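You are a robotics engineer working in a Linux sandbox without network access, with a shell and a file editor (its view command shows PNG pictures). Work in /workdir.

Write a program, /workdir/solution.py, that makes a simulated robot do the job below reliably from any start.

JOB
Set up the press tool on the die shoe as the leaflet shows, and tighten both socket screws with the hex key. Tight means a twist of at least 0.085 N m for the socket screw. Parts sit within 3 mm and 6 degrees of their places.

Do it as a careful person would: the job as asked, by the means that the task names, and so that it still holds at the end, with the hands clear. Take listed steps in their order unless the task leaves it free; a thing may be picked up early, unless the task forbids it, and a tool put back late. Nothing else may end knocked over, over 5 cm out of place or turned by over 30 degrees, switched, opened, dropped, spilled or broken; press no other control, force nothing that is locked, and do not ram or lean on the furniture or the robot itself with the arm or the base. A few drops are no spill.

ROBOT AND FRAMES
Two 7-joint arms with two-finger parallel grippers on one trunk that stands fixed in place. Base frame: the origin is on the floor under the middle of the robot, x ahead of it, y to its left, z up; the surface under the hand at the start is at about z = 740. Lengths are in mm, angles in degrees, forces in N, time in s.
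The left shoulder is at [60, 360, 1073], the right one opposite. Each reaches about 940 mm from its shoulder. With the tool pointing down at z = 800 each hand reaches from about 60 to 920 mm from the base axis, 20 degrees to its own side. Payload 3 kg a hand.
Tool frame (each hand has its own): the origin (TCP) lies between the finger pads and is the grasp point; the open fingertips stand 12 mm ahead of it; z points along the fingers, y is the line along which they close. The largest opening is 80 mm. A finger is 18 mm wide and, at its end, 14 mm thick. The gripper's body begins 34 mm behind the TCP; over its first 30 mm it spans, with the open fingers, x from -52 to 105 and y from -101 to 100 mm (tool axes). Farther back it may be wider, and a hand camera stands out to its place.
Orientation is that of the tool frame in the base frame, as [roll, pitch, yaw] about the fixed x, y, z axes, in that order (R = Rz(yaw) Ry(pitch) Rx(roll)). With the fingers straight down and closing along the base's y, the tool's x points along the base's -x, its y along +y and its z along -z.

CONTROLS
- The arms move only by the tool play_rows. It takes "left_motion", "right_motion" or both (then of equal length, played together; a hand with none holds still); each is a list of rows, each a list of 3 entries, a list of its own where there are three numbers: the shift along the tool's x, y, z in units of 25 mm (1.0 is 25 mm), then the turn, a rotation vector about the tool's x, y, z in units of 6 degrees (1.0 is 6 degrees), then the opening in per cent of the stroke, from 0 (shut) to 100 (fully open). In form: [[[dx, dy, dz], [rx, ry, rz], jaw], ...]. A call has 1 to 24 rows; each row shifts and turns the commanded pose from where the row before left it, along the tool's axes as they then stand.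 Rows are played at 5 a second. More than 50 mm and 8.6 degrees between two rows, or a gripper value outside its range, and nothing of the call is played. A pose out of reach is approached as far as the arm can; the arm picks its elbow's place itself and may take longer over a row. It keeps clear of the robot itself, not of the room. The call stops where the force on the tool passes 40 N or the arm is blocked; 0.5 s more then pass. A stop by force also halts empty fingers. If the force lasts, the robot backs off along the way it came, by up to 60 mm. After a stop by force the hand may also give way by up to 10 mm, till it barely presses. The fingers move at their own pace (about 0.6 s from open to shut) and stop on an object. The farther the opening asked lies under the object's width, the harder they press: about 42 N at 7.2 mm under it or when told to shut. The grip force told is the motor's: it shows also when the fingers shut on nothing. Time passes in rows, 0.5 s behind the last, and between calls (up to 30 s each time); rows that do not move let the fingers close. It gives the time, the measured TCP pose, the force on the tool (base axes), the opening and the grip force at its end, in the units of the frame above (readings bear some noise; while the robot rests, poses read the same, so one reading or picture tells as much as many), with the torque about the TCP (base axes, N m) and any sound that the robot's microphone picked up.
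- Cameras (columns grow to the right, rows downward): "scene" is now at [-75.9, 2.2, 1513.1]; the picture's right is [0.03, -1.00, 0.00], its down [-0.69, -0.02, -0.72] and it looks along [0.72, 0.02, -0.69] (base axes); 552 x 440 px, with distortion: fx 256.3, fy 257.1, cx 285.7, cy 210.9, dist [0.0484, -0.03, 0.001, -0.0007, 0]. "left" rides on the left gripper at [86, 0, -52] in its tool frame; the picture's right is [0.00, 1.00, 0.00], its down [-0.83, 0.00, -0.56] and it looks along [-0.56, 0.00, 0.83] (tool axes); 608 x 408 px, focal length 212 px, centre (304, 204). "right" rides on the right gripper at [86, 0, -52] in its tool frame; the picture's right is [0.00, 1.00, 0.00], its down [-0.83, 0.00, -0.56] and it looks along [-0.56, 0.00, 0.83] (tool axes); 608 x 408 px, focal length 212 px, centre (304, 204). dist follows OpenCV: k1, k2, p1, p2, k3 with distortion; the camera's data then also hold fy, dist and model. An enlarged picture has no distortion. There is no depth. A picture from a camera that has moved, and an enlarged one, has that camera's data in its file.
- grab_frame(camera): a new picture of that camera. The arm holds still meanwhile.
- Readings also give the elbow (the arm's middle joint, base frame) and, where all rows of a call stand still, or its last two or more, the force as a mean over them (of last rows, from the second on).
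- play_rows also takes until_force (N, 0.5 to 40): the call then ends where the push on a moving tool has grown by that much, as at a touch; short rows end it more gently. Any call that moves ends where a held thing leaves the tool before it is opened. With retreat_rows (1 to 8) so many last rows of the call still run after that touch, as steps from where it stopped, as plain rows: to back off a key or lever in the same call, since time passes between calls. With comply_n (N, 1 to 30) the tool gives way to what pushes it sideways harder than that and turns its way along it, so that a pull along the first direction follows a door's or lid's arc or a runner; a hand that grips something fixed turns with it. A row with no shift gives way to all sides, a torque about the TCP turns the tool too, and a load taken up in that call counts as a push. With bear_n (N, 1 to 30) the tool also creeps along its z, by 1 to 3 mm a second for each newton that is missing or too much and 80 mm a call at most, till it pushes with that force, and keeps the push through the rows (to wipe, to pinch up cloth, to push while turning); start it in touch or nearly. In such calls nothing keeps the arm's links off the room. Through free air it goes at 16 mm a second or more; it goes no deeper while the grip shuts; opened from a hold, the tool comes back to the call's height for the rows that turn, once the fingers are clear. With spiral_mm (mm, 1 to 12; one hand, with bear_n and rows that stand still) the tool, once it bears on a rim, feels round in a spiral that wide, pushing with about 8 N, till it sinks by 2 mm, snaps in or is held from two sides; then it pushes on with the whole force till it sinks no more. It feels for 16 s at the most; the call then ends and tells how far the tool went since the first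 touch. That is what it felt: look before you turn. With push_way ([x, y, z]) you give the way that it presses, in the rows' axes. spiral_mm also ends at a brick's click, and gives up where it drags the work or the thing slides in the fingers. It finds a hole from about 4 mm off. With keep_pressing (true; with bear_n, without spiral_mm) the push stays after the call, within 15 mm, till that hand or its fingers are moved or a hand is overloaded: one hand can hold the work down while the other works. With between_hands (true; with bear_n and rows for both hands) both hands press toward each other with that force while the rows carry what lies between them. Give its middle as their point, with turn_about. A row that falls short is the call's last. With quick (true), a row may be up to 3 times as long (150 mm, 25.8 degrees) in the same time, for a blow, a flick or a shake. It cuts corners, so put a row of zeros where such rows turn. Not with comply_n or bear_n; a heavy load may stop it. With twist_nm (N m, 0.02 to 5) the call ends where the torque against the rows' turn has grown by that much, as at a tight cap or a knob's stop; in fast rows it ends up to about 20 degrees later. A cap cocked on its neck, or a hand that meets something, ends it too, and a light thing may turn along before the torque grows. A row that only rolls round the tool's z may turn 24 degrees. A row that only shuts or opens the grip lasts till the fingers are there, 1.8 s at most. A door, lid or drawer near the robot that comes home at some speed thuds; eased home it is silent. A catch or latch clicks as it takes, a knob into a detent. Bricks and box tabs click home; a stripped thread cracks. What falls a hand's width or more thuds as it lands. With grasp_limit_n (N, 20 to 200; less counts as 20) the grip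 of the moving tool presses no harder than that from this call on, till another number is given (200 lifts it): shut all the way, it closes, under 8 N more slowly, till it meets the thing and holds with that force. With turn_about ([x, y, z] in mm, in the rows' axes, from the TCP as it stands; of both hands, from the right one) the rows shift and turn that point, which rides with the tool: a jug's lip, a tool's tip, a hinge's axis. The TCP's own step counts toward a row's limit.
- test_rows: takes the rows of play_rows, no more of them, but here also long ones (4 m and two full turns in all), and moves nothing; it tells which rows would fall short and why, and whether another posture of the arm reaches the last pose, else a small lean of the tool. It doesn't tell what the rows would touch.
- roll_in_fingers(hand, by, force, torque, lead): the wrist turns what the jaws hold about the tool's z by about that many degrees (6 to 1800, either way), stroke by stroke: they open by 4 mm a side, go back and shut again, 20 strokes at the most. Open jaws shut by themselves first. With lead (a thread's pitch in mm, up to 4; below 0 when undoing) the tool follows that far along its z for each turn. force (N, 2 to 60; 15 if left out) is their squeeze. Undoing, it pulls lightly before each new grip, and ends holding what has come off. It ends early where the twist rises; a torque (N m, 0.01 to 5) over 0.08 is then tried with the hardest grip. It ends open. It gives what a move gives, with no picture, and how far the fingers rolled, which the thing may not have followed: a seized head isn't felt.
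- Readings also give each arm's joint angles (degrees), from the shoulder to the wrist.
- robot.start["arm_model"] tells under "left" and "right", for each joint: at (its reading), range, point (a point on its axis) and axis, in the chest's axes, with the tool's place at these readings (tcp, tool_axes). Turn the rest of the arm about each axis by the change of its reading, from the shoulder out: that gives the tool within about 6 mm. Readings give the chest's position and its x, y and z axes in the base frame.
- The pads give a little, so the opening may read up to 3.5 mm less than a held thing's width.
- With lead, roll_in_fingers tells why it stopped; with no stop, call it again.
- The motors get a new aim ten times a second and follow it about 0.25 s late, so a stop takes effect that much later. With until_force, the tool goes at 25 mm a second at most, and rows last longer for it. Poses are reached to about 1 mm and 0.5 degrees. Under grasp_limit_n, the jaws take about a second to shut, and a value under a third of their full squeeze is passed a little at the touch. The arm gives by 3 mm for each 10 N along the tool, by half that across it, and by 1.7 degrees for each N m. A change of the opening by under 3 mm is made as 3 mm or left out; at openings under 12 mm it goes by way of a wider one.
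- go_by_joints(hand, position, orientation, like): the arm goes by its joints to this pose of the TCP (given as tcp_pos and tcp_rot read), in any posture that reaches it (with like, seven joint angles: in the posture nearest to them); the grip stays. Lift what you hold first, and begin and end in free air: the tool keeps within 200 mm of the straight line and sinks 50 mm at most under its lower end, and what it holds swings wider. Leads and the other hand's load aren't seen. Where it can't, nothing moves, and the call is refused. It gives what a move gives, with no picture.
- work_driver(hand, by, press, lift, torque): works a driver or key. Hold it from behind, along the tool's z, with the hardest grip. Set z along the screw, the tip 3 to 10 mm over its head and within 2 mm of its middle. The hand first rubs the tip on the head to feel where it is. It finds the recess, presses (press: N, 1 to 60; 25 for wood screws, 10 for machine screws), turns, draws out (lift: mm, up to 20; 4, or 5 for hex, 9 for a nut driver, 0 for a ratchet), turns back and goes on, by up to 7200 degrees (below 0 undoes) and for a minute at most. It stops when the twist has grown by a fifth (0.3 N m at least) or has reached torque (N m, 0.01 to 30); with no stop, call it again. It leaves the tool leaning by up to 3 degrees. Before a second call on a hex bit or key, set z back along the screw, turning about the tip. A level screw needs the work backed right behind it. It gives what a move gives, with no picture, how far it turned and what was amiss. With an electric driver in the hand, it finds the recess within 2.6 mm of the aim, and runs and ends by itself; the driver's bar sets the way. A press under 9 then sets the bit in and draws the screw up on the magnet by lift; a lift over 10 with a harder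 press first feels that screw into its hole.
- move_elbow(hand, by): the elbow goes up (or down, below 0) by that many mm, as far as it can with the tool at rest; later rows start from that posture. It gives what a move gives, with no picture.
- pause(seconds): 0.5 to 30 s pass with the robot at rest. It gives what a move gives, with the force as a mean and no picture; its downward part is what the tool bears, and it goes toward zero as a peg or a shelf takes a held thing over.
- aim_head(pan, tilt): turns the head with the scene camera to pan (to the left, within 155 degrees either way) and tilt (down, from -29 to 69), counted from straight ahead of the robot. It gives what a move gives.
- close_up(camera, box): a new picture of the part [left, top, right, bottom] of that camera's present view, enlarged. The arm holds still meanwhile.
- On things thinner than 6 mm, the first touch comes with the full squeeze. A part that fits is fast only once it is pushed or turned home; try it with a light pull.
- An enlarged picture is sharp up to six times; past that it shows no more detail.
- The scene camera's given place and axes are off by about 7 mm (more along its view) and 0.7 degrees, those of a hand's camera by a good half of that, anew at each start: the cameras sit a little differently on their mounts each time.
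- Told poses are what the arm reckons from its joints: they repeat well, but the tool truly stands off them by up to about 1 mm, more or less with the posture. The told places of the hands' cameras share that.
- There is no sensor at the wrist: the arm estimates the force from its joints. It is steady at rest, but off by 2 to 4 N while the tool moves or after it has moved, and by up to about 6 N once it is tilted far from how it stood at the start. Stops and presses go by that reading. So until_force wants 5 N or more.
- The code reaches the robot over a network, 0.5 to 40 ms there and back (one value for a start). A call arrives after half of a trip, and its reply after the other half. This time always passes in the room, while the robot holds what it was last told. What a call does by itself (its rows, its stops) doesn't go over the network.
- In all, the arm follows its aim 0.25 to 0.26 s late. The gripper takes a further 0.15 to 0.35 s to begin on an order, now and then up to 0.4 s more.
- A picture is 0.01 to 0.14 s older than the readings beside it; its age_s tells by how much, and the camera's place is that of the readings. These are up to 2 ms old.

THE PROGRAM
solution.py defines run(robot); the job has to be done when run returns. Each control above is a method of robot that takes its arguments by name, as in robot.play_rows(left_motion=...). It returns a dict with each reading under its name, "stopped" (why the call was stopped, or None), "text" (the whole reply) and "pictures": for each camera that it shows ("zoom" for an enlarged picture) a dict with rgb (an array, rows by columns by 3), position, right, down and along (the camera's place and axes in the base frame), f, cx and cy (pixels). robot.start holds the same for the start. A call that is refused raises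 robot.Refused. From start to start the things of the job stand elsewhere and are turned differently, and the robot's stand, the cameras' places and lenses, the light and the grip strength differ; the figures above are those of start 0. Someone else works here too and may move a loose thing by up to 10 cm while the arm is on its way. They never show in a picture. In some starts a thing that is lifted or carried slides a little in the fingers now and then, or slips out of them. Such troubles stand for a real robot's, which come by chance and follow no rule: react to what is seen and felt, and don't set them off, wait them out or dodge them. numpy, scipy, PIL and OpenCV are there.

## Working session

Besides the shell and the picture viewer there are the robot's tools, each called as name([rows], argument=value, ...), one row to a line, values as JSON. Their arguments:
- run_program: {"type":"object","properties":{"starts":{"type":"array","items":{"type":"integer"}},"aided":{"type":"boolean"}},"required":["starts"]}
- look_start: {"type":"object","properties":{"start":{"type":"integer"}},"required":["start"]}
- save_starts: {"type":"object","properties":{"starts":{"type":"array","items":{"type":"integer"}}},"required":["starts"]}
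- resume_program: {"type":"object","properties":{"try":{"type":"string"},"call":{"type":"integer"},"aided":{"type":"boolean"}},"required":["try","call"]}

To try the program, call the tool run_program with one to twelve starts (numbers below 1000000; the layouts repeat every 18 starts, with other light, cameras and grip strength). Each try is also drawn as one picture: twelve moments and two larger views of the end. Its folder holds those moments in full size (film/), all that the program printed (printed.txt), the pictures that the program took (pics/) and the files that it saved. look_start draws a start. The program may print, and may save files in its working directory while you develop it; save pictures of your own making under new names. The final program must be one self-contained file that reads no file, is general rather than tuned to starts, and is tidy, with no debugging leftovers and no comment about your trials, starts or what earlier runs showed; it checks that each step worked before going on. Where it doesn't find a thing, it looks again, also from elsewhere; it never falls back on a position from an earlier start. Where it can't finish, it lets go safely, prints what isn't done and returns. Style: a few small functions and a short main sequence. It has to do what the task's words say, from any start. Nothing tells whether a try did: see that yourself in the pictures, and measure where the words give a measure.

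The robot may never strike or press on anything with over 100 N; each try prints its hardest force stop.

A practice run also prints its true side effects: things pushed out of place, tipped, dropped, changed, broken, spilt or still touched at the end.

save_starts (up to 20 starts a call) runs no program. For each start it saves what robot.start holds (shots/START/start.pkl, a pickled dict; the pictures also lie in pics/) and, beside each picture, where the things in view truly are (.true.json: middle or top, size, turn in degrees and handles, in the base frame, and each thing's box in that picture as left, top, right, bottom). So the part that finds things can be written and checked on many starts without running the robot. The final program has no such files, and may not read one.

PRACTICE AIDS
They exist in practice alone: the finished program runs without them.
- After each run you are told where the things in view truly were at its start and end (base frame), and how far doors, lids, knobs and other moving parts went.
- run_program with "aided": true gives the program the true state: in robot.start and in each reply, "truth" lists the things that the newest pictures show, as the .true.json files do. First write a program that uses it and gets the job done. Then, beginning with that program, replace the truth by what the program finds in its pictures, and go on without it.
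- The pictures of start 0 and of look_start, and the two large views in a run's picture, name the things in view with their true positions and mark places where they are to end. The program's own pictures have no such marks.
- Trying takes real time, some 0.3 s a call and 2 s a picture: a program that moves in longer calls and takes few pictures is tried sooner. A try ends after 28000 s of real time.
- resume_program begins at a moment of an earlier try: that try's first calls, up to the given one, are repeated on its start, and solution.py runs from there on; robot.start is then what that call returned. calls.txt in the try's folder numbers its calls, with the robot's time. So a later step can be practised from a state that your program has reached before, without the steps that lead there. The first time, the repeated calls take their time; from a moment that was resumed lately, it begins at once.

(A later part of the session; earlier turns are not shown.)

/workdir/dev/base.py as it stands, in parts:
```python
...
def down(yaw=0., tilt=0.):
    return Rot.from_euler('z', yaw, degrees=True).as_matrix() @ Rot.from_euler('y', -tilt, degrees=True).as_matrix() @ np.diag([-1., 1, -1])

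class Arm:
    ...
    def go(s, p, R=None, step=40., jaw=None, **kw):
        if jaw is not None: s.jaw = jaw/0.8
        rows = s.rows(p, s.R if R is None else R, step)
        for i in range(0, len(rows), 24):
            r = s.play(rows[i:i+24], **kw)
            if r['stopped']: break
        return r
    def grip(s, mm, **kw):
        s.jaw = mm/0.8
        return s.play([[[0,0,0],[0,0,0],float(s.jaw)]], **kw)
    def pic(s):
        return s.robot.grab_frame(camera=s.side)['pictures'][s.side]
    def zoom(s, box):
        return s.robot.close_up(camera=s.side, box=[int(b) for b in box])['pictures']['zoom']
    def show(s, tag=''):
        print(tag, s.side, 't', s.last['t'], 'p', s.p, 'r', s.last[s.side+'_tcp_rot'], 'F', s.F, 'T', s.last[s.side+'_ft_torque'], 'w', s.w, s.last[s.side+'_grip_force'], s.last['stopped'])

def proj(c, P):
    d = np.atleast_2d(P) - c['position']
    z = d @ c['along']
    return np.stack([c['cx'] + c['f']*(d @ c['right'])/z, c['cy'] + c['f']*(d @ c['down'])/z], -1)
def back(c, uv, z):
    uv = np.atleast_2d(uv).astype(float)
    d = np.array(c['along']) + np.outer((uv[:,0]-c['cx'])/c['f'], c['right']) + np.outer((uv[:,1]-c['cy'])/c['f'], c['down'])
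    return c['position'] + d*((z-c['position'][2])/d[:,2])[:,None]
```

run_program(starts=[0], aided=true)

```text
start 0: the program ran to its end; ended at 10 s after 19 calls; force stops 0; side effects: none; picture: runs/002_start0/film.png
truly, at the start (base frame, mm): large die button middle [724.0, -150.0, 778.0], turned 85.0 degrees; large punch middle [611.0, -208.0, 771.0], turned -90.0 degrees; small die button middle [526.0, -164.0, 778.0], turned -114.0 degrees; small punch middle [611.0, -98.0, 771.0], turned -90.0 degrees; small die button middle [565.0, -189.0, 778.0], turned -142.0 degrees; small punch middle [611.0, -153.0, 771.0], turned -90.0 degrees; guide pillar middle [767.0, -153.0, 800.0], turned -90.0 degrees; gauge pin middle [533.0, -263.0, 764.0], turned -90.0 degrees; die spring middle [722.0, -85.0, 781.0], turned -91.0 degrees; guide pillar middle [767.0, -208.0, 800.0], turned -90.0 degrees; gauge pin middle [611.0, -263.0, 764.0], turned -90.0 degrees; die spring middle [659.0, -125.0, 781.0], turned -60.0 degrees; stripper plate middle [653.0, 310.0, 764.0], turned -90.0 degrees; punch plate middle [568.0, 310.0, 767.0], turned -90.0 degrees; shank plate middle [738.0, 310.0, 778.0], turned -90.0 degrees; socket screw middle [689.0, -208.0, 766.0], turned -90.0 degrees
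truly, at the end (base frame, mm): large die button middle [724.0, -150.0, 778.0], turned 85.0 degrees; large punch middle [611.0, -208.0, 771.0], turned -90.0 degrees; small die button middle [526.0, -164.0, 778.0], turned -114.0 degrees; small punch middle [611.0, -98.0, 771.0], turned -90.0 degrees; small die button middle [565.0, -189.0, 778.0], turned -142.0 degrees; small punch middle [611.0, -153.0, 771.0], turned -90.0 degrees; guide pillar middle [767.0, -153.0, 800.0], turned -90.0 degrees; die spring middle [722.0, -85.0, 781.0], turned -91.0 degrees; guide pillar middle [767.0, -208.0, 800.0], turned -90.0 degrees; gauge pin middle [611.0, -263.0, 764.0], turned -90.0 degrees; die spring middle [659.0, -125.0, 781.0], turned -60.0 degrees; stripper plate middle [653.0, 310.0, 764.0], turned -90.0 degrees; punch plate middle [568.0, 310.0, 767.0], turned -90.0 degrees; shank plate middle [738.0, 310.0, 778.0], turned -90.0 degrees; socket screw middle [689.0, -208.0, 766.0], turned -90.0 degrees; socket screw middle [689.0, -263.0, 766.0], turned -90.0 degrees
 38.0], 'yaw': -90.0, 'tilt': 0, 'foot_top_z': [745.0, 783.0]}, {'name': 'die spring', 'centre': [722.0, -85.0, 781.0], 'size': [22.0, 22.0, 30.0], 'yaw': -91.0, 'tilt': 0, 'foot_top_z': [766.0, 796.0]}, {'name': 'guide pillar', 'centre': [767.0, -208.0, 800.0], 'size': [12.0, 12.0, 110.0], 'yaw': -90.0, 'tilt': 0, 'foot_top_z': [745.0, 855.0]}, {'name': 'gauge pin', 'centre': [611.0, -263.0, 764.0], 'size': [8.0, 8.0, 38.0], 'yaw': -90.0, 'tilt': 0, 'foot_top_z': [745.0, 783.0]}, {'name': 'die spring', 'centre': [659.0, -125.0, 781.0], 'size': [22.0, 22.0, 30.0], 'yaw': -60.0, 'tilt': 0, 'foot_top_z': [766.0, 796.0]}, {'name': 'stripper plate', 'centre': [653.0, 310.0, 764.0], 'size': [148.0, 44.0, 5.0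], 'yaw': -90.0, 'tilt': 0, 'foot_top_z': [762.0, 767.0]}, {'name': 'punch plate', 'centre': [568.0, 310.0, 767.0], 'size': [148.0, 44.0, 10.0], 'yaw': -90.0, 'tilt': 0, 'foot_top_z': [762.0, 772.0]}, {'name': 'shank plate', 'centre': [738.0, 310.0, 778.0], 'size': [148.0, 44.0, 32.0], 'yaw': -90.0, 'tilt': 0, 'foot_top_z': [762.0, 794.0]}, {'name': 'socket screw', 'centre': [689.0, -208.0, 766.0], 'size': [10.0, 10.0, 30.0], 'yaw': -90.0, 'tilt': 0, 'foot_top_z': [751.0, 781.0]}], 'pictures': []}
5.04 times; it has an f, cx and cy of its own
{'position': array([ -75.9,    2.1, 1513.1]), 'right': array([ 2.580e-02, -9.997e-01, -1.000e-04]), 'down': array([-0.6919, -0.0177, -0.7218]), 'along': array([ 0.7216,  0.0187, -0.6921]), 'f': 1291.8, 'cx': 429.5, 'cy': 451.1, 'age_s': 0.033, 'rgb': (443, 552, 3)}
 left t 4.0 p [719.5 100.4 959.4] r [179.7, 20.0, -180.0] F [1.6 2.2 0.3] T [-0.08, 0.21, -0.18] w 80.1 0.0 None
(408, 608, 3) 393.2 304.0 192.9 [619.9  99.3 978.8] [ 0.8115  0.0051 -0.5843] [ 0.8117  0.0064 -0.5841]
(408, 608, 3) 786.8 578.5 14.8 [619.7  98.9 978.6] [ 0.8114  0.0048 -0.5845] [ 0.8117  0.0064 -0.5841]
(408, 608, 3) 786.8 59.2 14.8 [619.7  99.  978.7] [ 0.8116  0.0046 -0.5842] [ 0.8117  0.0064 -0.5841]
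(408, 608, 3) 786.8 578.5 348.7 [619.7  99.1 978.7] [ 0.8117  0.0045 -0.584 ] [ 0.8117  0.0064 -0.5841]
(408, 608, 3) 786.8 59.2 348.7 [619.7  99.3 978.7] [ 0.8118  0.0044 -0.5838] [ 0.8117  0.0064 -0.5841]
 left t 5.4 p [699.5  99.9 880.3] r [-179.7, 0.1, 179.6] F [ 1.5  2.1 -0.7] T [-0.1, 0.31, -0.04] w 80.1 0.1 None
 left t 8.0 p [700.2 309.  919.9] r [180.0, 0.1, -179.9] F [0.7 1.7 0.2] T [-0.18, 0.17, 0.01] w 80.1 0.0 None
 right t 9.4 p [ 700.4 -180.5  960.9] r [-179.9, -0.1, 179.9] F [-0.9 -0.6  1.2] T [0.08, -0.05, 0.12] w 80.1 0.0 None
```

```bash
cd /workdir; ls -R runs/002_start0; cat runs/002_start0/calls.txt; head -c 1500 runs/002_start0/printed.txt
```

```text
runs/002_start0:
calls.txt
film
film.png
pics
printed.txt
solution.py

runs/002_start0/film:
00_0s.png
01_0s.png
02_0s.png
03_5s.png
04_5s.png
05_5s.png
06_5s.png
07_5s.png
08_5s.png
09_10s.png
10_10s.png
11_10s.png

runs/002_start0/pics:
000_left.json
000_left.png
000_right.json
000_right.png
000_scene.json
000_scene.png
002_zoom.json
002_zoom.png
004_left.json
004_left.png
005_zoom.json
005_zoom.png
006_zoom.json
006_zoom.png
007_zoom.json
007_zoom.png
008_zoom.json
008_zoom.png
009_zoom.json
009_zoom.png
012_left.json
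012_left.png
013_zoom.json
013_zoom.png
015_left.json
015_left.png
016_zoom.json
016_zoom.png
018_right.json
018_right.png
019_zoom.json
019_zoom.png
020_zoom.json
020_zoom.png
1 1.8 s play_rows
2 1.8 s close_up
3 4.0 s play_rows
4 4.0 s grab_frame
5 4.0 s close_up
6 4.1 s close_up
7 4.1 s close_up
8 4.2 s close_up
9 4.2 s close_up
10 5.4 s play_rows
11 5.4 s grab_frame
12 5.5 s close_up
13 8.0 s play_rows
14 8.0 s grab_frame
15 8.0 s close_up
16 9.4 s play_rows
17 9.4 s grab_frame
18 9.5 s close_up
19 9.5 s close_up
t: 1.8
left_tcp_pos: [599.7, 379.4, 1049.7]
left_tcp_rot: [-179.8, 0.1, -179.9]
left_contact_force: [0.4, -0.3, -0.3]
left_ft_torque: [0.27, 0.17, -0.02]
left_gripper_width: 80.1
left_grip_force: 0.1
left_joint angles: [1.4, -0.1, -3.5, 122.0, 0.2, 58.0, -2.2]
left_elbow: [142.2, 363.0, 1389.0]
right_tcp_pos: [600.3, -268.3, 1037.7]
right_tcp_rot: [-180.0, 0.0, 180.0]
right_contact_force: [0.5, -0.1, 0.5]
right_ft_torque: [-0.05, 0.03, -0.04]
right_gripper_width: 80.1
right_grip_force: 0.1
right_joint angles: [4.9, 2.0, 4.8, 121.2, -0.2, 56.8, 9.8]
right_elbow: [151.9, -344.8, 1386.1]
left joints allow a turn about the tool's z of: [200.0, -120.0]
chest position: [0.1, -0.1, 1073.0]
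chest axes: [[1.0, 0.0, 0.0], [0.0, 1.0, 0.0002], [0.0, -0.0002, 1.0]]
head pan, tilt: [1.5, 43.8]
{'stopped': None, 't': 1.8, 'left_tcp_pos': [599.7, 379.4, 1049.7], 'left_tcp_rot': [-179.8, 0.1, -179.9], 'left_contact_force': [0.4, -0.3, -0.3], 'left_ft_torque': [0.27, 0.17, -0.02], 'left_gripper_width': 80.1, 'left_grip_force': 0.1, 'left_joint angles': [1.4, -0.1, -3.5, 122.0, 0.2, 58.0, -2.2], 'left_elbow': [142.2, 363.0, 1389.0], 'right_tcp_pos': [600.3, -268.3, 1037.7], 'right_tcp_rot': [-180.0, 0.0, 180.0], 'right_contact_force': [0.5, -0.1, 0.5], 'right_ft_torque': [-0.05, 0.03, -0.04], 'right_gripper_width': 80.1, 'right_grip_force': 0.1, 'right_joint angles': [4.9, 2.0, 4.8, 121.2, -0.2, 56.8, 9.8], 'right_elbow': [151.9, -344.8, 1386.1], "left joints allow a turn about the tool's z of"
```

```bash
cd /workdir; cat > dev/mont.py <<'E'
import sys, cv2, numpy as np
# usage: mont.py out cols scale flip files...
out, cols, sc, flip = sys.argv[1], int(sys.argv[2]), float(sys.argv[3]), int(sys.argv[4])
ims=[cv2.imread(f) for f in sys.argv[5:]]
if flip: ims=[cv2.rotate(i,cv2.ROTATE_180) for i in ims]
ims=[cv2.resize(i,None,fx=sc,fy=sc,interpolation=cv2.INTER_CUBIC if sc>1 else cv2.INTER_AREA) for i in ims]
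H=max(i.shape[0] for i in ims); W=max(i.shape[1] for i in ims)
rows=(len(ims)+cols-1)//cols
M=np.zeros((rows*H,cols*W,3),np.uint8)
for k,i in enumerate(ims):
    M[k//cols*H:k//cols*H+i.shape[0],k%cols*W:k%cols*W+i.shape[1]]=i
    cv2.putText(M,sys.argv[5+k].split('/')[-1][:-4],(k%cols*W+3,k//cols*H+12),0,0.4,(0,255,255),1)
cv2.imwrite(out,M)
E
P=runs/002_start0/pics; python3 dev/mont.py pics/m.png 2 1.4 1 $P/007_zoom.png $P/006_zoom.png $P/009_zoom.png $P/008_zoom.png;  python3 dev/mont.py pics/m2.png 1 2 0 $P/002_zoom.png
```

```text
(no output)
```

View /workdir/pics/m.png

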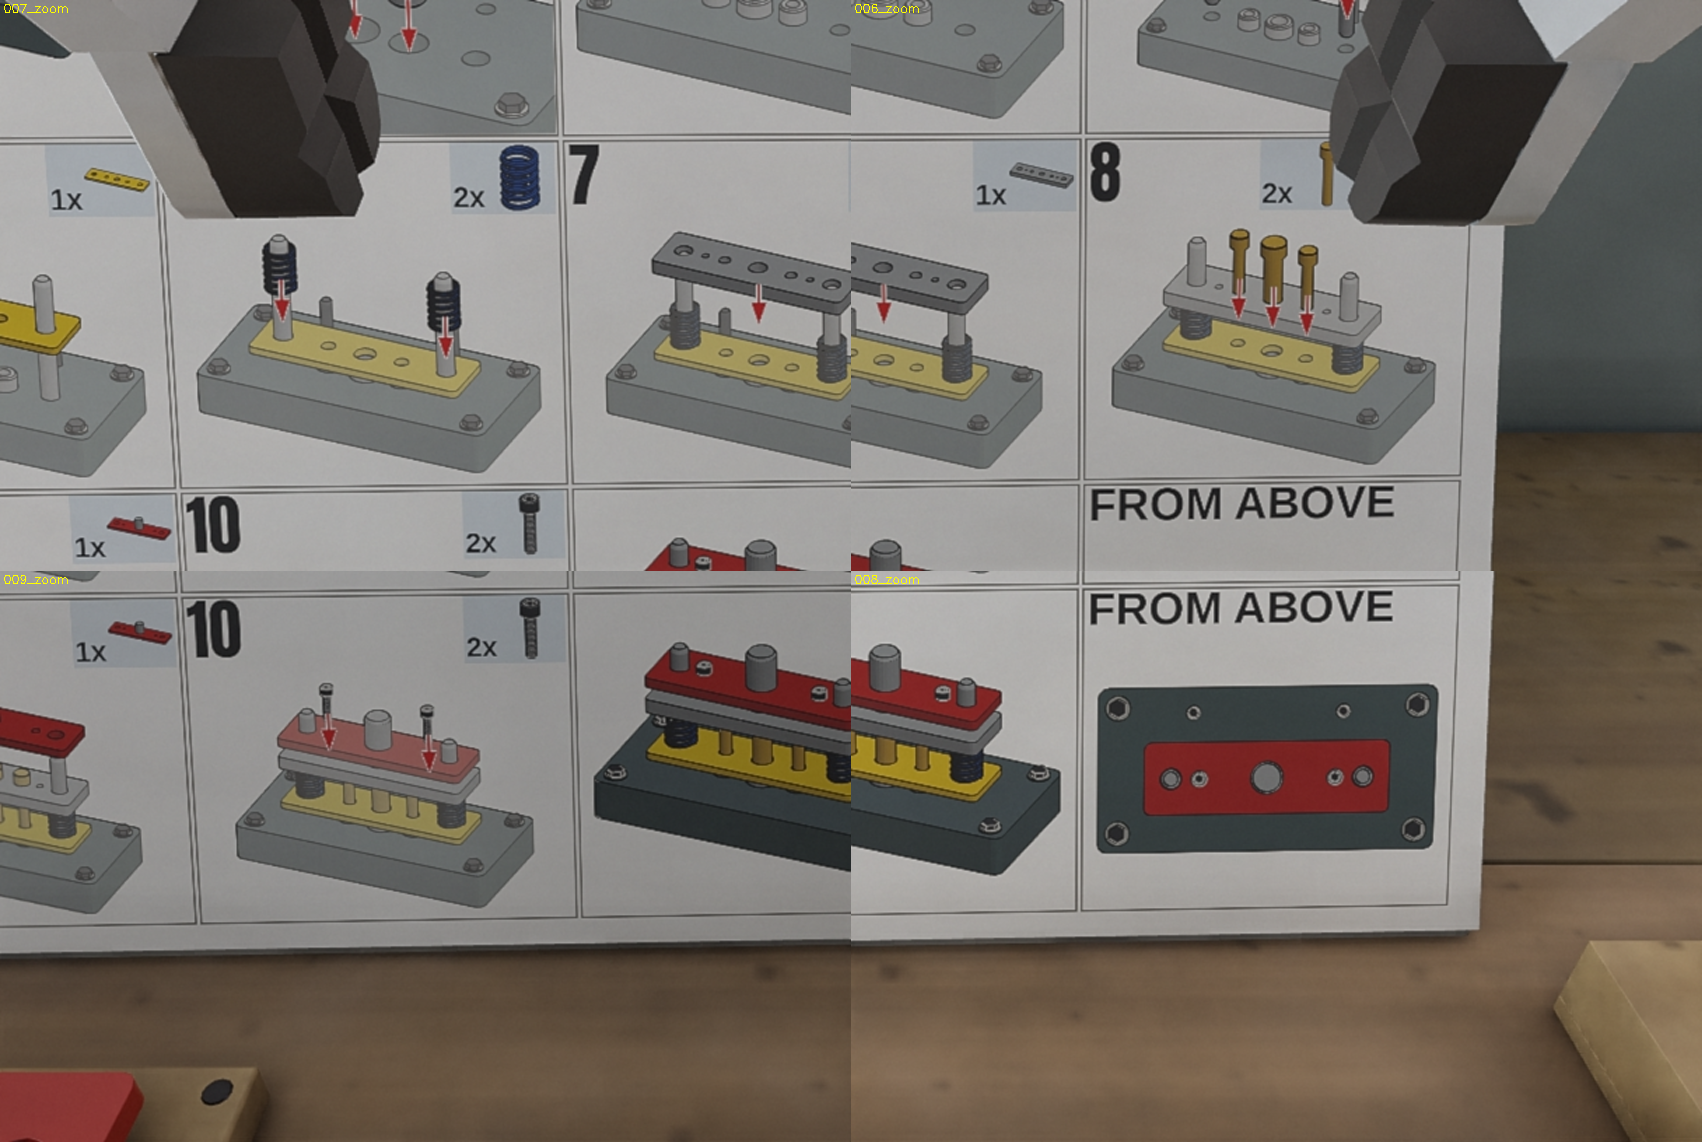

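View /workdir/pics/m2.png

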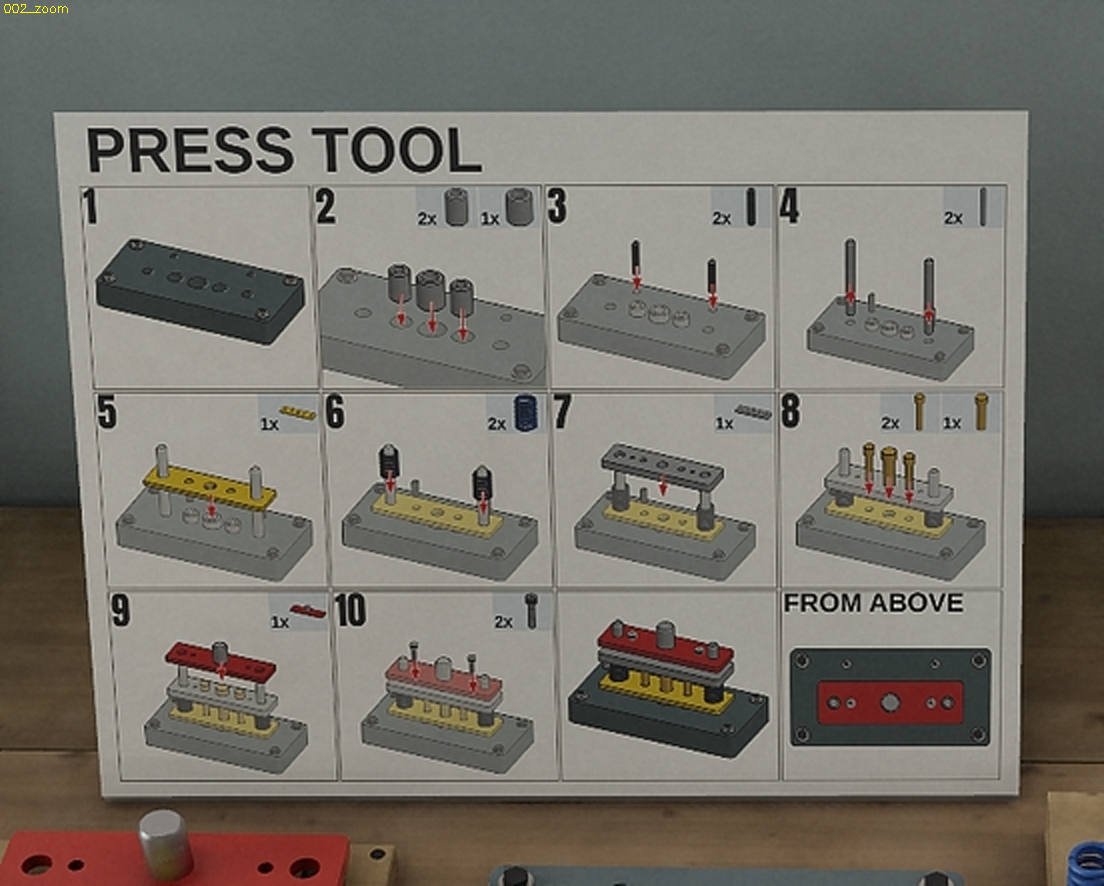

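```bash
cd /workdir; P=runs/002_start0/pics; python3 dev/mont.py pics/m.png 2 1.5 1 $P/013_zoom.png $P/016_zoom.png $P/019_zoom.png $P/020_zoom.png;  python3 dev/mont.py pics/m2.png 2 1.3 1 $P/004_left.png $P/012_left.png $P/015_left.png $P/018_right.png
```

```text
(no output)
```

View /workdir/pics/m.png

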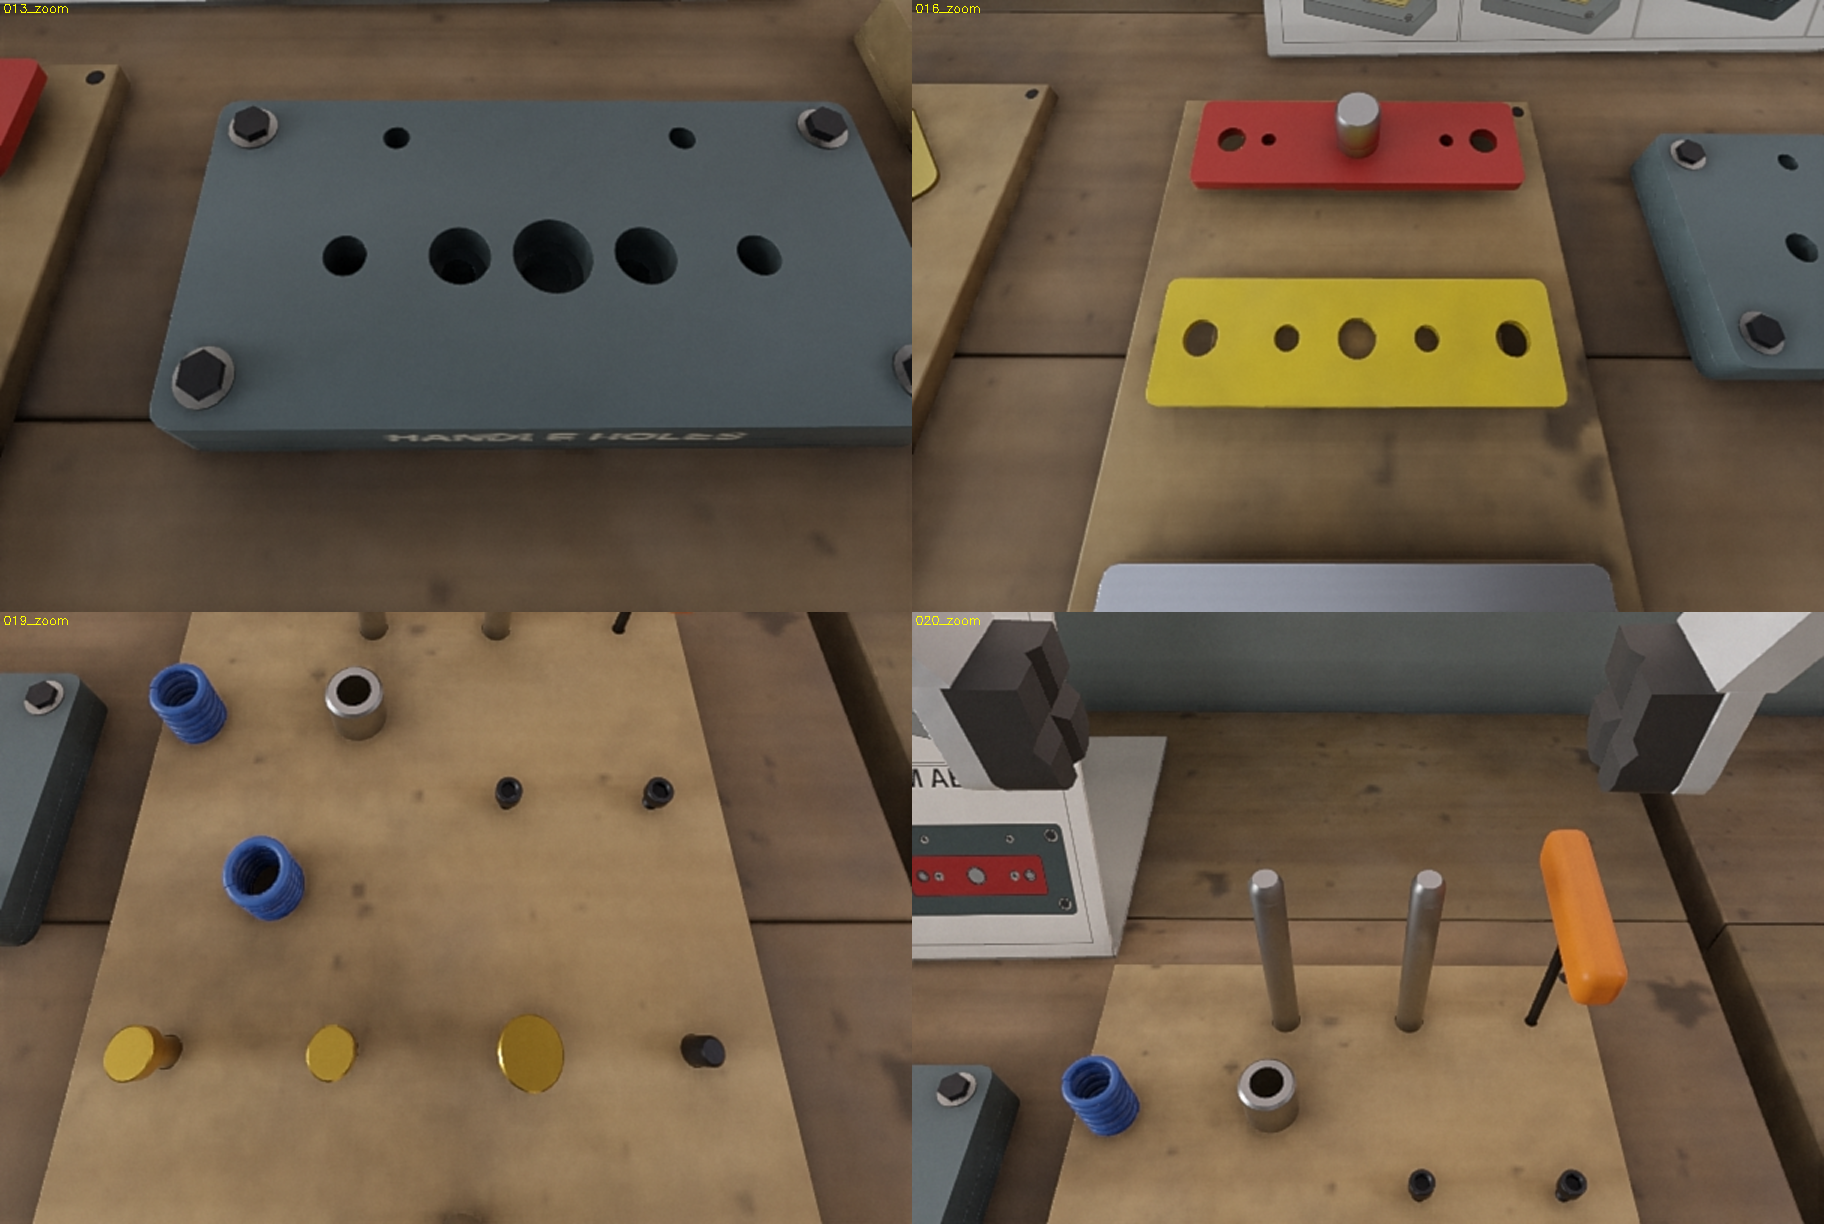

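View /workdir/pics/m2.png

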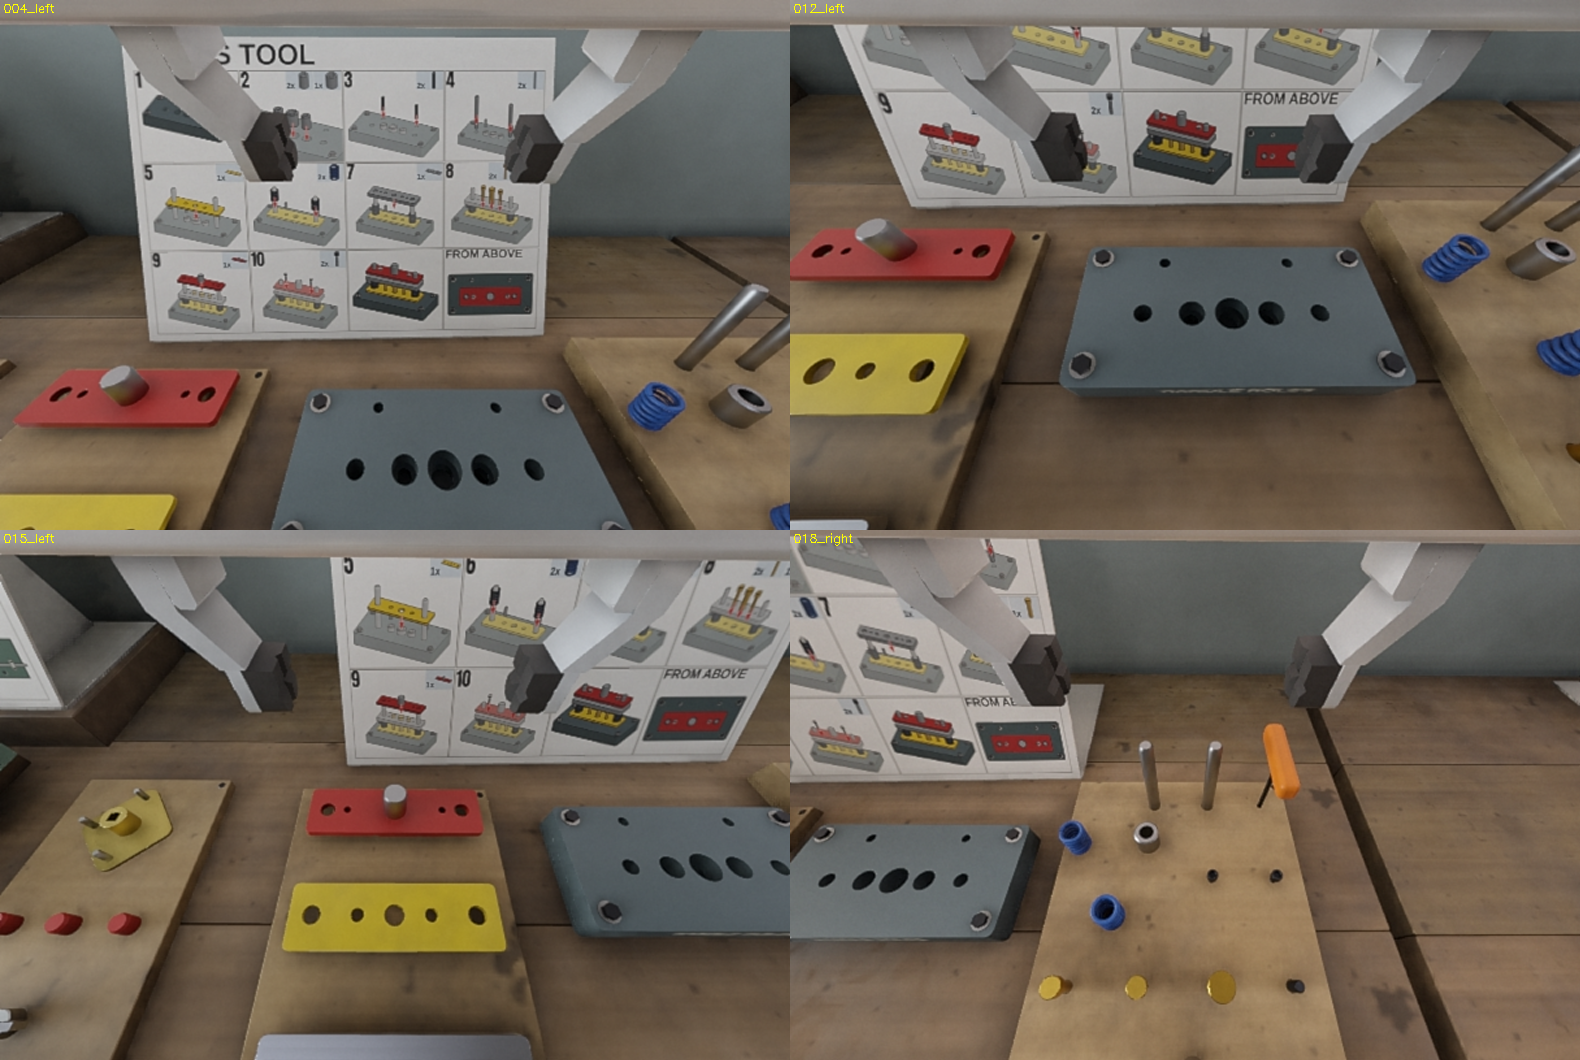

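look_start(start=4)

```text
t: 0.0
left_tcp_pos: [408.3, 43.8, 1075.1]
left_tcp_rot: [180.0, 0.0, 180.0]
left_contact_force: [0.0, 0.0, 0.0]
left_ft_torque: [0.0, 0.0, 0.0]
left_gripper_width: 80.0
left_grip_force: 0.1
left_joint angles: [35.3, -13.4, 6.6, 132.8, 1.7, 60.5, 40.9]
left_elbow: [60.0, 347.8, 1399.1]
right_tcp_pos: [472.6, -500.8, 1065.3]
right_tcp_rot: [180.0, -0.1, -180.0]
right_contact_force: [0.0, 0.0, 0.0]
right_ft_torque: [0.0, 0.0, 0.0]
right_gripper_width: 80.0
right_grip_force: 0.1
right_joint angles: [-18.8, -18.8, 0.0, 139.7, 0.0, 59.2, -18.8]
right_elbow: [38.1, -352.1, 1399.1]
chest position: [0.2, 0.0, 1073.0]
chest axes: [[1.0, 0.0, 0.0], [0.0, 1.0, 0.0], [0.0, 0.0, 1.0]]
head pan, tilt: [-8.7, 46.4]
pictures: runs/003_start4/pics/000_scene.png, runs/003_start4/pics/000_right.png, runs/003_start4/pics/000_left.png
```

```bash
cd /workdir; ls; python3 - <<'E'
import json
for i in range(18):
    for c in ['scene','left','right']:
        j=json.load(open(f'shots/{i}/pics/000_{c}.true.json'))
        ks=set(j.keys())-{'time_s','things'}
        if ks: print(i,c,ks)
        for x in j['things']:
            if set(x)-{'name','centre','size','yaw','tilt','foot_top_z','box'}: print(x)
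            if x['name'] not in ('large die button','large punch','small die button','small punch','guide pillar','gauge pin','die spring','stripper plate','punch plate','shank plate','socket screw'): print(i,x)
E
```

```text
dev
pics
runs
shots
solution.py
start0
```

View /workdir/runs/002_start0/film.png

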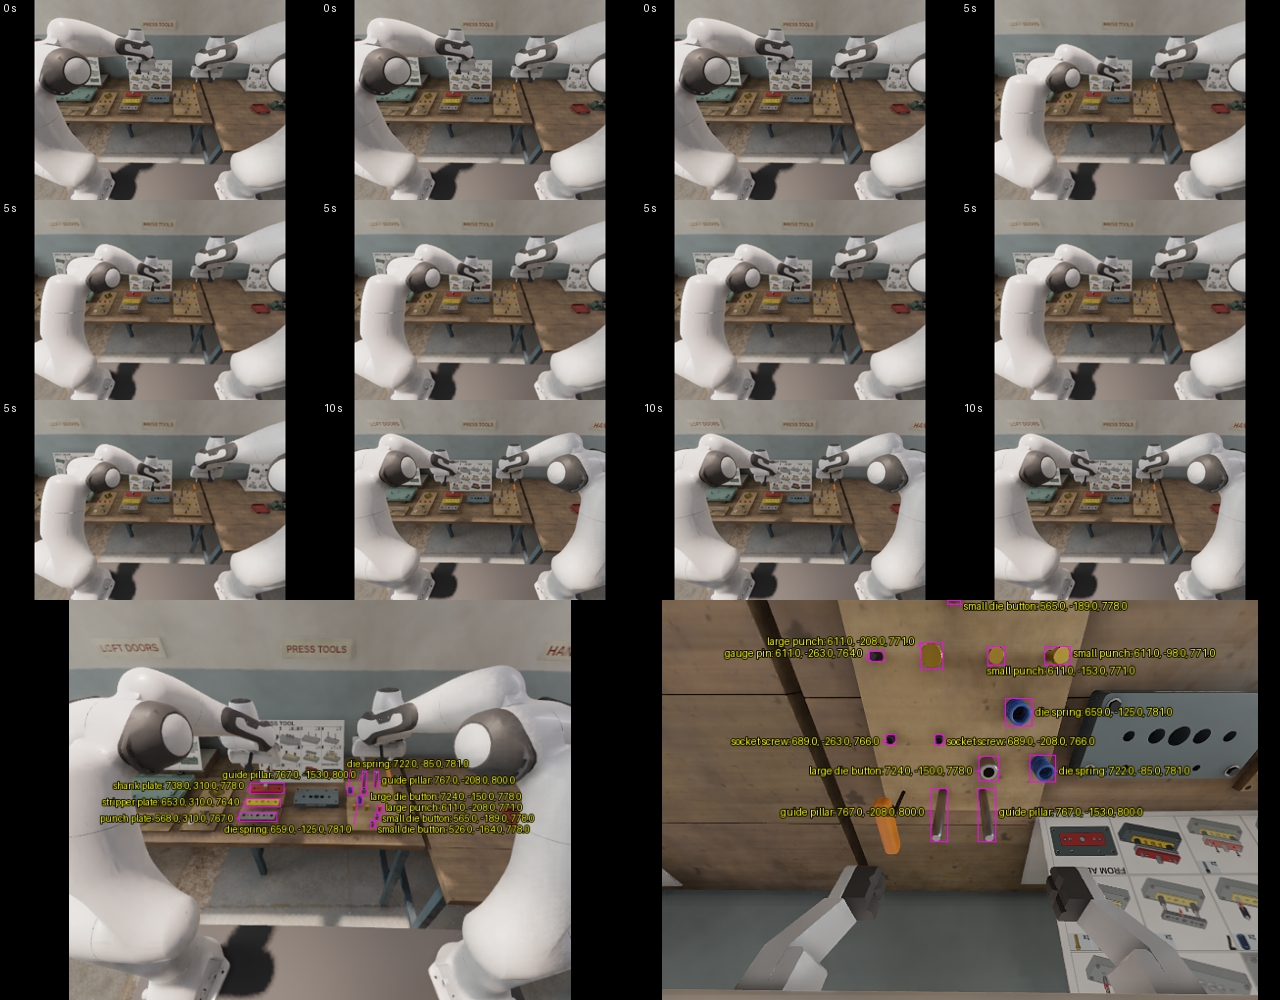

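```bash
cd /workdir; cat >> dev/base.py <<'E'

def ortho(c, ctr, half, res=0.2):
    hx, hy = (half, half) if np.isscalar(half) else half
    xs = ctr[0] - np.arange(-hx, hx+1e-6, res); ys = ctr[1] - np.arange(-hy, hy+1e-6, res)
    X, Y = np.meshgrid(xs, ys, indexing='ij')
    uv = proj(c, np.stack([X.ravel(), Y.ravel(), np.full(X.size, ctr[2])], 1)).astype(np.float32)
    return cv2.remap(c['rgb'], uv[:,0].reshape(X.shape)-.5, uv[:,1].reshape(X.shape)-.5, cv2.INTER_CUBIC)

def cam_of(arm):
    R, p = arm.R, arm.p
    return dict(position=p+R@[86.5,0,-52], right=R@[0,1,0], down=R@[-.8266,0,-.5628], along=R@[-.5628,0,.8266], f=212.1, cx=304., cy=204.)

def zoom_at(arm, P, half):
    c = cam_of(arm)
    P = np.array(P, float); h = np.array(half, float)*np.ones(3)
    uv = proj(c, [P+h*[a,b,d] for a in (-1,1) for b in (-1,1) for d in (-1,1)])
    lo, hi = np.clip(uv.min(0), 0, [608,408]), np.clip(uv.max(0), 0, [608,408])
    z = arm.zoom([lo[0],lo[1],hi[0],hi[1]])
    z['tp'], z['tR'] = arm.p, arm.R
    return z
E
cat > dev/ld.py <<'E'
import json, cv2, numpy as np
def load(p):
    c=json.load(open(p+'.json')); c={k:(np.array(v) if isinstance(v,list) else v) for k,v in c.items()}
    c['rgb']=cv2.imread(p+'.png')[:,:,::-1].copy(); return c
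E
cd dev; python3 - <<'E'
from base import *; from ld import *
c=load('../runs/002_start0/pics/013_zoom')
def un(u,v): return [608-u/1.5, 408-v/1.5]
for z in (770,775,780):
    print(z, back(c,[un(344,255),un(459,255),un(552,256),un(646,255),un(759,255),un(396,138),un(682,138)],z).round(1).tolist())
c=load('../runs/002_start0/pics/018_right')
for z in (770,775,780):
    print(z, back(c,[[608-(893-790)/1.3,408-(880-530)/1.3]],z).round(1).tolist())
E
```

```text
770 [[686.7, 126.6, 770.0], [686.6, 95.3, 770.0], [686.2, 70.0, 770.0], [686.4, 44.3, 770.0], [686.3, 13.4, 770.0], [725.4, 113.9, 770.0], [725.1, 26.2, 770.0]]
775 [[684.5, 125.8, 775.0], [684.3, 95.5, 775.0], [684.0, 70.9, 775.0], [684.1, 46.1, 775.0], [684.0, 16.1, 775.0], [721.9, 113.5, 775.0], [721.7, 28.5, 775.0]]
780 [[682.2, 125.0, 780.0], [682.1, 95.6, 780.0], [681.7, 71.9, 780.0], [681.9, 47.8, 780.0], [681.8, 18.8, 780.0], [718.5, 113.0, 780.0], [718.2, 30.7, 780.0]]
770 [[687.9, 77.4, 770.0]]
775 [[686.4, 72.1, 775.0]]
780 [[684.8, 66.8, 780.0]]
```

```bash
cd /workdir; cat dev/base.py > solution.py; cat >> solution.py <<'E'

def run(robot):
    L, R = Arm(robot,'left'), Arm(robot,'right')
    S = np.array([685,72,776.])
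    out=[]
    L.go([560, 420, 1050], down())
    for A, yaws in ((R,(0,45,90,120,0,-45,-90)),(L,(0,-45,-90,-120,0,45,90))):
        A.go([S[0],S[1],930], down())
        for y in yaws:
            A.go([S[0]-5,S[1],880], down(y)); A.go([S[0]-5,S[1],880], down(y)); A.show()
            out.append((A.side, zoom_at(A, S+[15,0,0], [35,70,0])))
        for d,t in (([0,0,830],0),([50,0,850],0),([60,0,900],-20),([-40,50,880],0),([0,0,960],0)):
            A.go([S[0]+d[0],S[1]+d[1],d[2]], down(0,t)); A.go(A.p, A.R); A.show()
            out.append((A.side, zoom_at(A, S+[15,0,0], [35,70,0])))
        if A is R: R.go([560,-300,1050], down())
    pickle.dump(out, open('cal.pkl','wb'))
    L.go([600,150,950], down(-90))
    # right camera looks sideways at the left hand
    R.go([600,-150,960], Rot.from_euler('z',90,degrees=True).as_matrix()@down(0,55)); R.show()
    R.pic(); zoom_at(R, [600,150,1010], [110,0,80])
    L.go([600,150,950], down(0)); 
    zoom_at(R, [600,150,1010], [110,0,80])
    L.grip(20)
    zoom_at(R, [600,150,960], [30,0,30])
    L.pic(); L.zoom([230,240,380,340])
    L.grip(0)
    L.zoom([230,240,380,340])
    L.grip(80)
    L.go([600,150,950], down(-60)); 
    zoom_at(R, L.p+L.R@[0,40,0], [15,0,20])
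    zoom_at(R, L.p+L.R@[0,-40,0], [15,0,20])
E
```

```text
(no output)
```

run_program(starts=[0])

```text
start 0: the program ran to its end; ended at 88 s after 92 calls; force stops 0; side effects: none; picture: runs/004_start0/film.png
truly, at the start (base frame, mm): large die button middle [724.0, -150.0, 778.0], turned 85.0 degrees; large punch middle [611.0, -208.0, 771.0], turned -90.0 degrees; small die button middle [526.0, -164.0, 778.0], turned -114.0 degrees; small punch middle [611.0, -98.0, 771.0], turned -90.0 degrees; small die button middle [565.0, -189.0, 778.0], turned -142.0 degrees; small punch middle [611.0, -153.0, 771.0], turned -90.0 degrees; guide pillar middle [767.0, -153.0, 800.0], turned -90.0 degrees; gauge pin middle [533.0, -263.0, 764.0], turned -90.0 degrees; die spring middle [722.0, -85.0, 781.0], turned -91.0 degrees; guide pillar middle [767.0, -208.0, 800.0], turned -90.0 degrees; gauge pin middle [611.0, -263.0, 764.0], turned -90.0 degrees; die spring middle [659.0, -125.0, 781.0], turned -60.0 degrees; stripper plate middle [653.0, 310.0, 764.0], turned -90.0 degrees; punch plate middle [568.0, 310.0, 767.0], turned -90.0 degrees; shank plate middle [738.0, 310.0, 778.0], turned -90.0 degrees; socket screw middle [689.0, -208.0, 766.0], turned -90.0 degrees
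truly, at the end (base frame, mm): large die button middle [724.0, -150.0, 778.0], turned 85.0 degrees; large punch middle [611.0, -208.0, 771.0], turned -90.0 degrees; small die button middle [526.0, -164.0, 778.0], turned -114.0 degrees; small punch middle [611.0, -98.0, 771.0], turned -90.0 degrees; small die button middle [565.0, -189.0, 778.0], turned -142.0 degrees; small punch middle [611.0, -153.0, 771.0], turned -90.0 degrees; guide pillar middle [767.0, -153.0, 800.0], turned -90.0 degrees; die spring middle [722.0, -85.0, 781.0], turned -91.0 degrees; guide pillar middle [767.0, -208.0, 800.0], turned -90.0 degrees; die spring middle [659.0, -125.0, 781.0], turned -60.0 degrees; stripper plate middle [653.0, 310.0, 764.0], turned -90.0 degrees; punch plate middle [568.0, 310.0, 767.0], turned -90.0 degrees; shank plate middle [738.0, 310.0, 778.0], turned -90.0 degrees; socket screw middle [689.0, -208.0, 766.0], turned -90.0 degrees; socket screw middle [689.0, -263.0, 766.0], turned -90.0 degrees; t-handle hex key middle [767.0, -263.0, 796.0], turned 0.0 degrees
r [-179.9, 0.2, -60.1] F [-0.2 -1.3 -0.8] T [0.05, 0.07, 0.07] w 80.1 0.2 None
 right t 17.8 p [680.4  72.6 880. ] r [-180.0, 0.0, -179.9] F [-1.6 -0.9  1. ] T [0.05, -0.12, 0.14] w 80.1 0.0 None
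 right t 20.3 p [678.9  71.8 880.1] r [-180.0, 0.1, 135.3] F [-1.7 -0.4  1.6] T [-0.09, 0.0, 0.05] w 80.1 0.0 None
 right t 23.3 p [679.8  70.9 880.4] r [-180.0, 0.3, 90.2] F [ 0.1 -0.6 -0.9] T [-0.03, 0.13, 0.06] w 80.1 0.0 None
 right t 27.0 p [685.1  73.  829.9] r [179.8, 0.2, 179.9] F [-1.  -0.5 -0.2] T [-0.07, -0.05, 0.03] w 80.1 0.0 None
 right t 28.9 p [734.8  72.3 849.9] r [179.9, -0.2, 179.9] F [-0.7  0.   0.3] T [-0.11, 0.02, 0.01] w 80.1 0.0 None
 right t 30.5 p [736.   71.5 853.7] r [180.0, -1.8, 179.9] F [-0.9 -0.5 -0.6] T [-0.01, 0.0, -0.01] w 80.1 0.2 None
 right t 32.7 p [644.2 121.8 880. ] r [179.9, 0.1, -179.8] F [-0.2 -0.5  0. ] T [-0.01, -0.06, 0.0] w 80.1 0.1 None
 right t 35.0 p [685.3  72.2 960.1] r [-179.7, 0.1, 179.8] F [-0.8 -1.3  1.2] T [0.06, 0.0, 0.1] w 80.1 0.1 None
 left t 42.0 p [679.9  72.4 880.4] r [-180.0, 0.1, -179.8] F [ 1.7  0.8 -0.1] T [0.06, 0.33, 0.02] w 80.1 0.1 None
 left t 44.5 p [679.8  72.2 880.6] r [180.0, 0.4, 135.0] F [ 0.8  2.4 -1.3] T [0.01, 0.18, -0.12] w 80.1 0.0 None
 left t 47.0 p [679.4  71.7 880.1] r [179.8, 0.0, 90.5] F [ 0.6  1.3 -0.7] T [-0.03, 0.19, -0.08] w 80.1 0.1 None
 left t 49.2 p [680.1  71.7 880.6] r [-179.8, 0.0, 60.2] F [-0.4  1.2 -0.5] T [0.04, 0.16, -0.1] w 80.1 0.1 None
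 left t 53.7 p [679.9  72.2 879.9] r [-179.9, 0.2, -179.8] F [ 0.3  1.1 -0.9] T [-0.05, 0.1, -0.08] w 80.1 0.1 None
 left t 56.3 p [679.7  72.3 879.6] r [179.9, 0.1, -135.3] F [ 0.2  1.  -0.6] T [0.12, 0.04, -0.02] w 80.1 0.0 None
 left t 58.8 p [680.6  71.8 880. ] r [179.9, -0.1, -90.0] F [ 0.8 -0.6 -0.2] T [0.2, 0.12, -0.12] w 80.1 0.1 None
 left t 62.5 p [684.6  72.6 830. ] r [179.9, -0.1, -179.9] F [0.7 0.  0. ] T [0.07, 0.22, -0.02] w 80.1 0.1 None
 left t 64.2 p [734.7  72.2 850.5] r [179.8, 0.2, 179.7] F [ 1.   1.6 -0.8] T [-0.17, 0.14, -0.03] w 80.1 0.0 None
 left t 66.7 p [744.4  71.8 895. ] r [-179.6, -18.2, 180.0] F [ 1.1  0.7 -0.9] T [-0.06, 0.23, -0.02] w 80.1 0.0 None
 left t 70.7 p [645.4 122.2 880.2] r [179.8, -0.2, -179.9] F [-0.1  1.6 -0.6] T [-0.01, 0.06, 0.1] w 80.1 0.0 None
 left t 72.6 p [684.1  72.5 960.6] r [-179.9, 0.1, -179.9] F [-1.1  0.5 -1. ] T [0.06, 0.06, -0.02] w 80.1 0.0 None
 right t 79.1 p [ 600.5 -150.4  959.7] r [-179.7, 54.9, -90.0] F [-2.1  0.  -1.4] T [0.24, 0.06, -0.2] w 80.1 0.1 None
```

```bash
cd /workdir; P=runs/004_start0/pics; ls runs/004_start0; ls $P/*.png | tail -9; head -5 runs/004_start0/printed.txt; python3 dev/mont.py pics/m.png 3 1 1 $(ls $P/*.png | tail -9)
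```

```text
cal.pkl
calls.txt
film
film.png
pics
printed.txt
solution.py
runs/004_start0/pics/092_right.png
runs/004_start0/pics/093_zoom.png
runs/004_start0/pics/096_zoom.png
runs/004_start0/pics/098_zoom.png
runs/004_start0/pics/099_left.png
runs/004_start0/pics/100_zoom.png
runs/004_start0/pics/102_zoom.png
runs/004_start0/pics/106_zoom.png
runs/004_start0/pics/107_zoom.png
 right t 6.2 p [680.2  72.1 879.2] r [-180.0, 0.0, 179.9] F [-1.3  0.4  0.9] T [-0.15, -0.12, 0.05] w 80.1 0.1 None
 right t 8.7 p [679.6  72.3 879.2] r [179.7, -0.3, -135.2] F [-1.9 -0.3  0.9] T [-0.05, -0.16, 0.02] w 80.1 0.2 None
 right t 11.2 p [680.   71.2 880.3] r [179.8, -0.1, -90.1] F [-1.3 -1.9  0.2] T [0.13, 0.04, 0.06] w 80.1 0.1 None
 right t 13.3 p [680.4  71.9 880.5] r [-179.9, 0.2, -60.1] F [-0.2 -1.3 -0.8] T [0.05, 0.07, 0.07] w 80.1 0.2 None
 right t 17.8 p [680.4  72.6 880. ] r [-180.0, 0.0, -179.9] F [-1.6 -0.9  1. ] T [0.05, -0.12, 0.14] w 80.1 0.0 None
```

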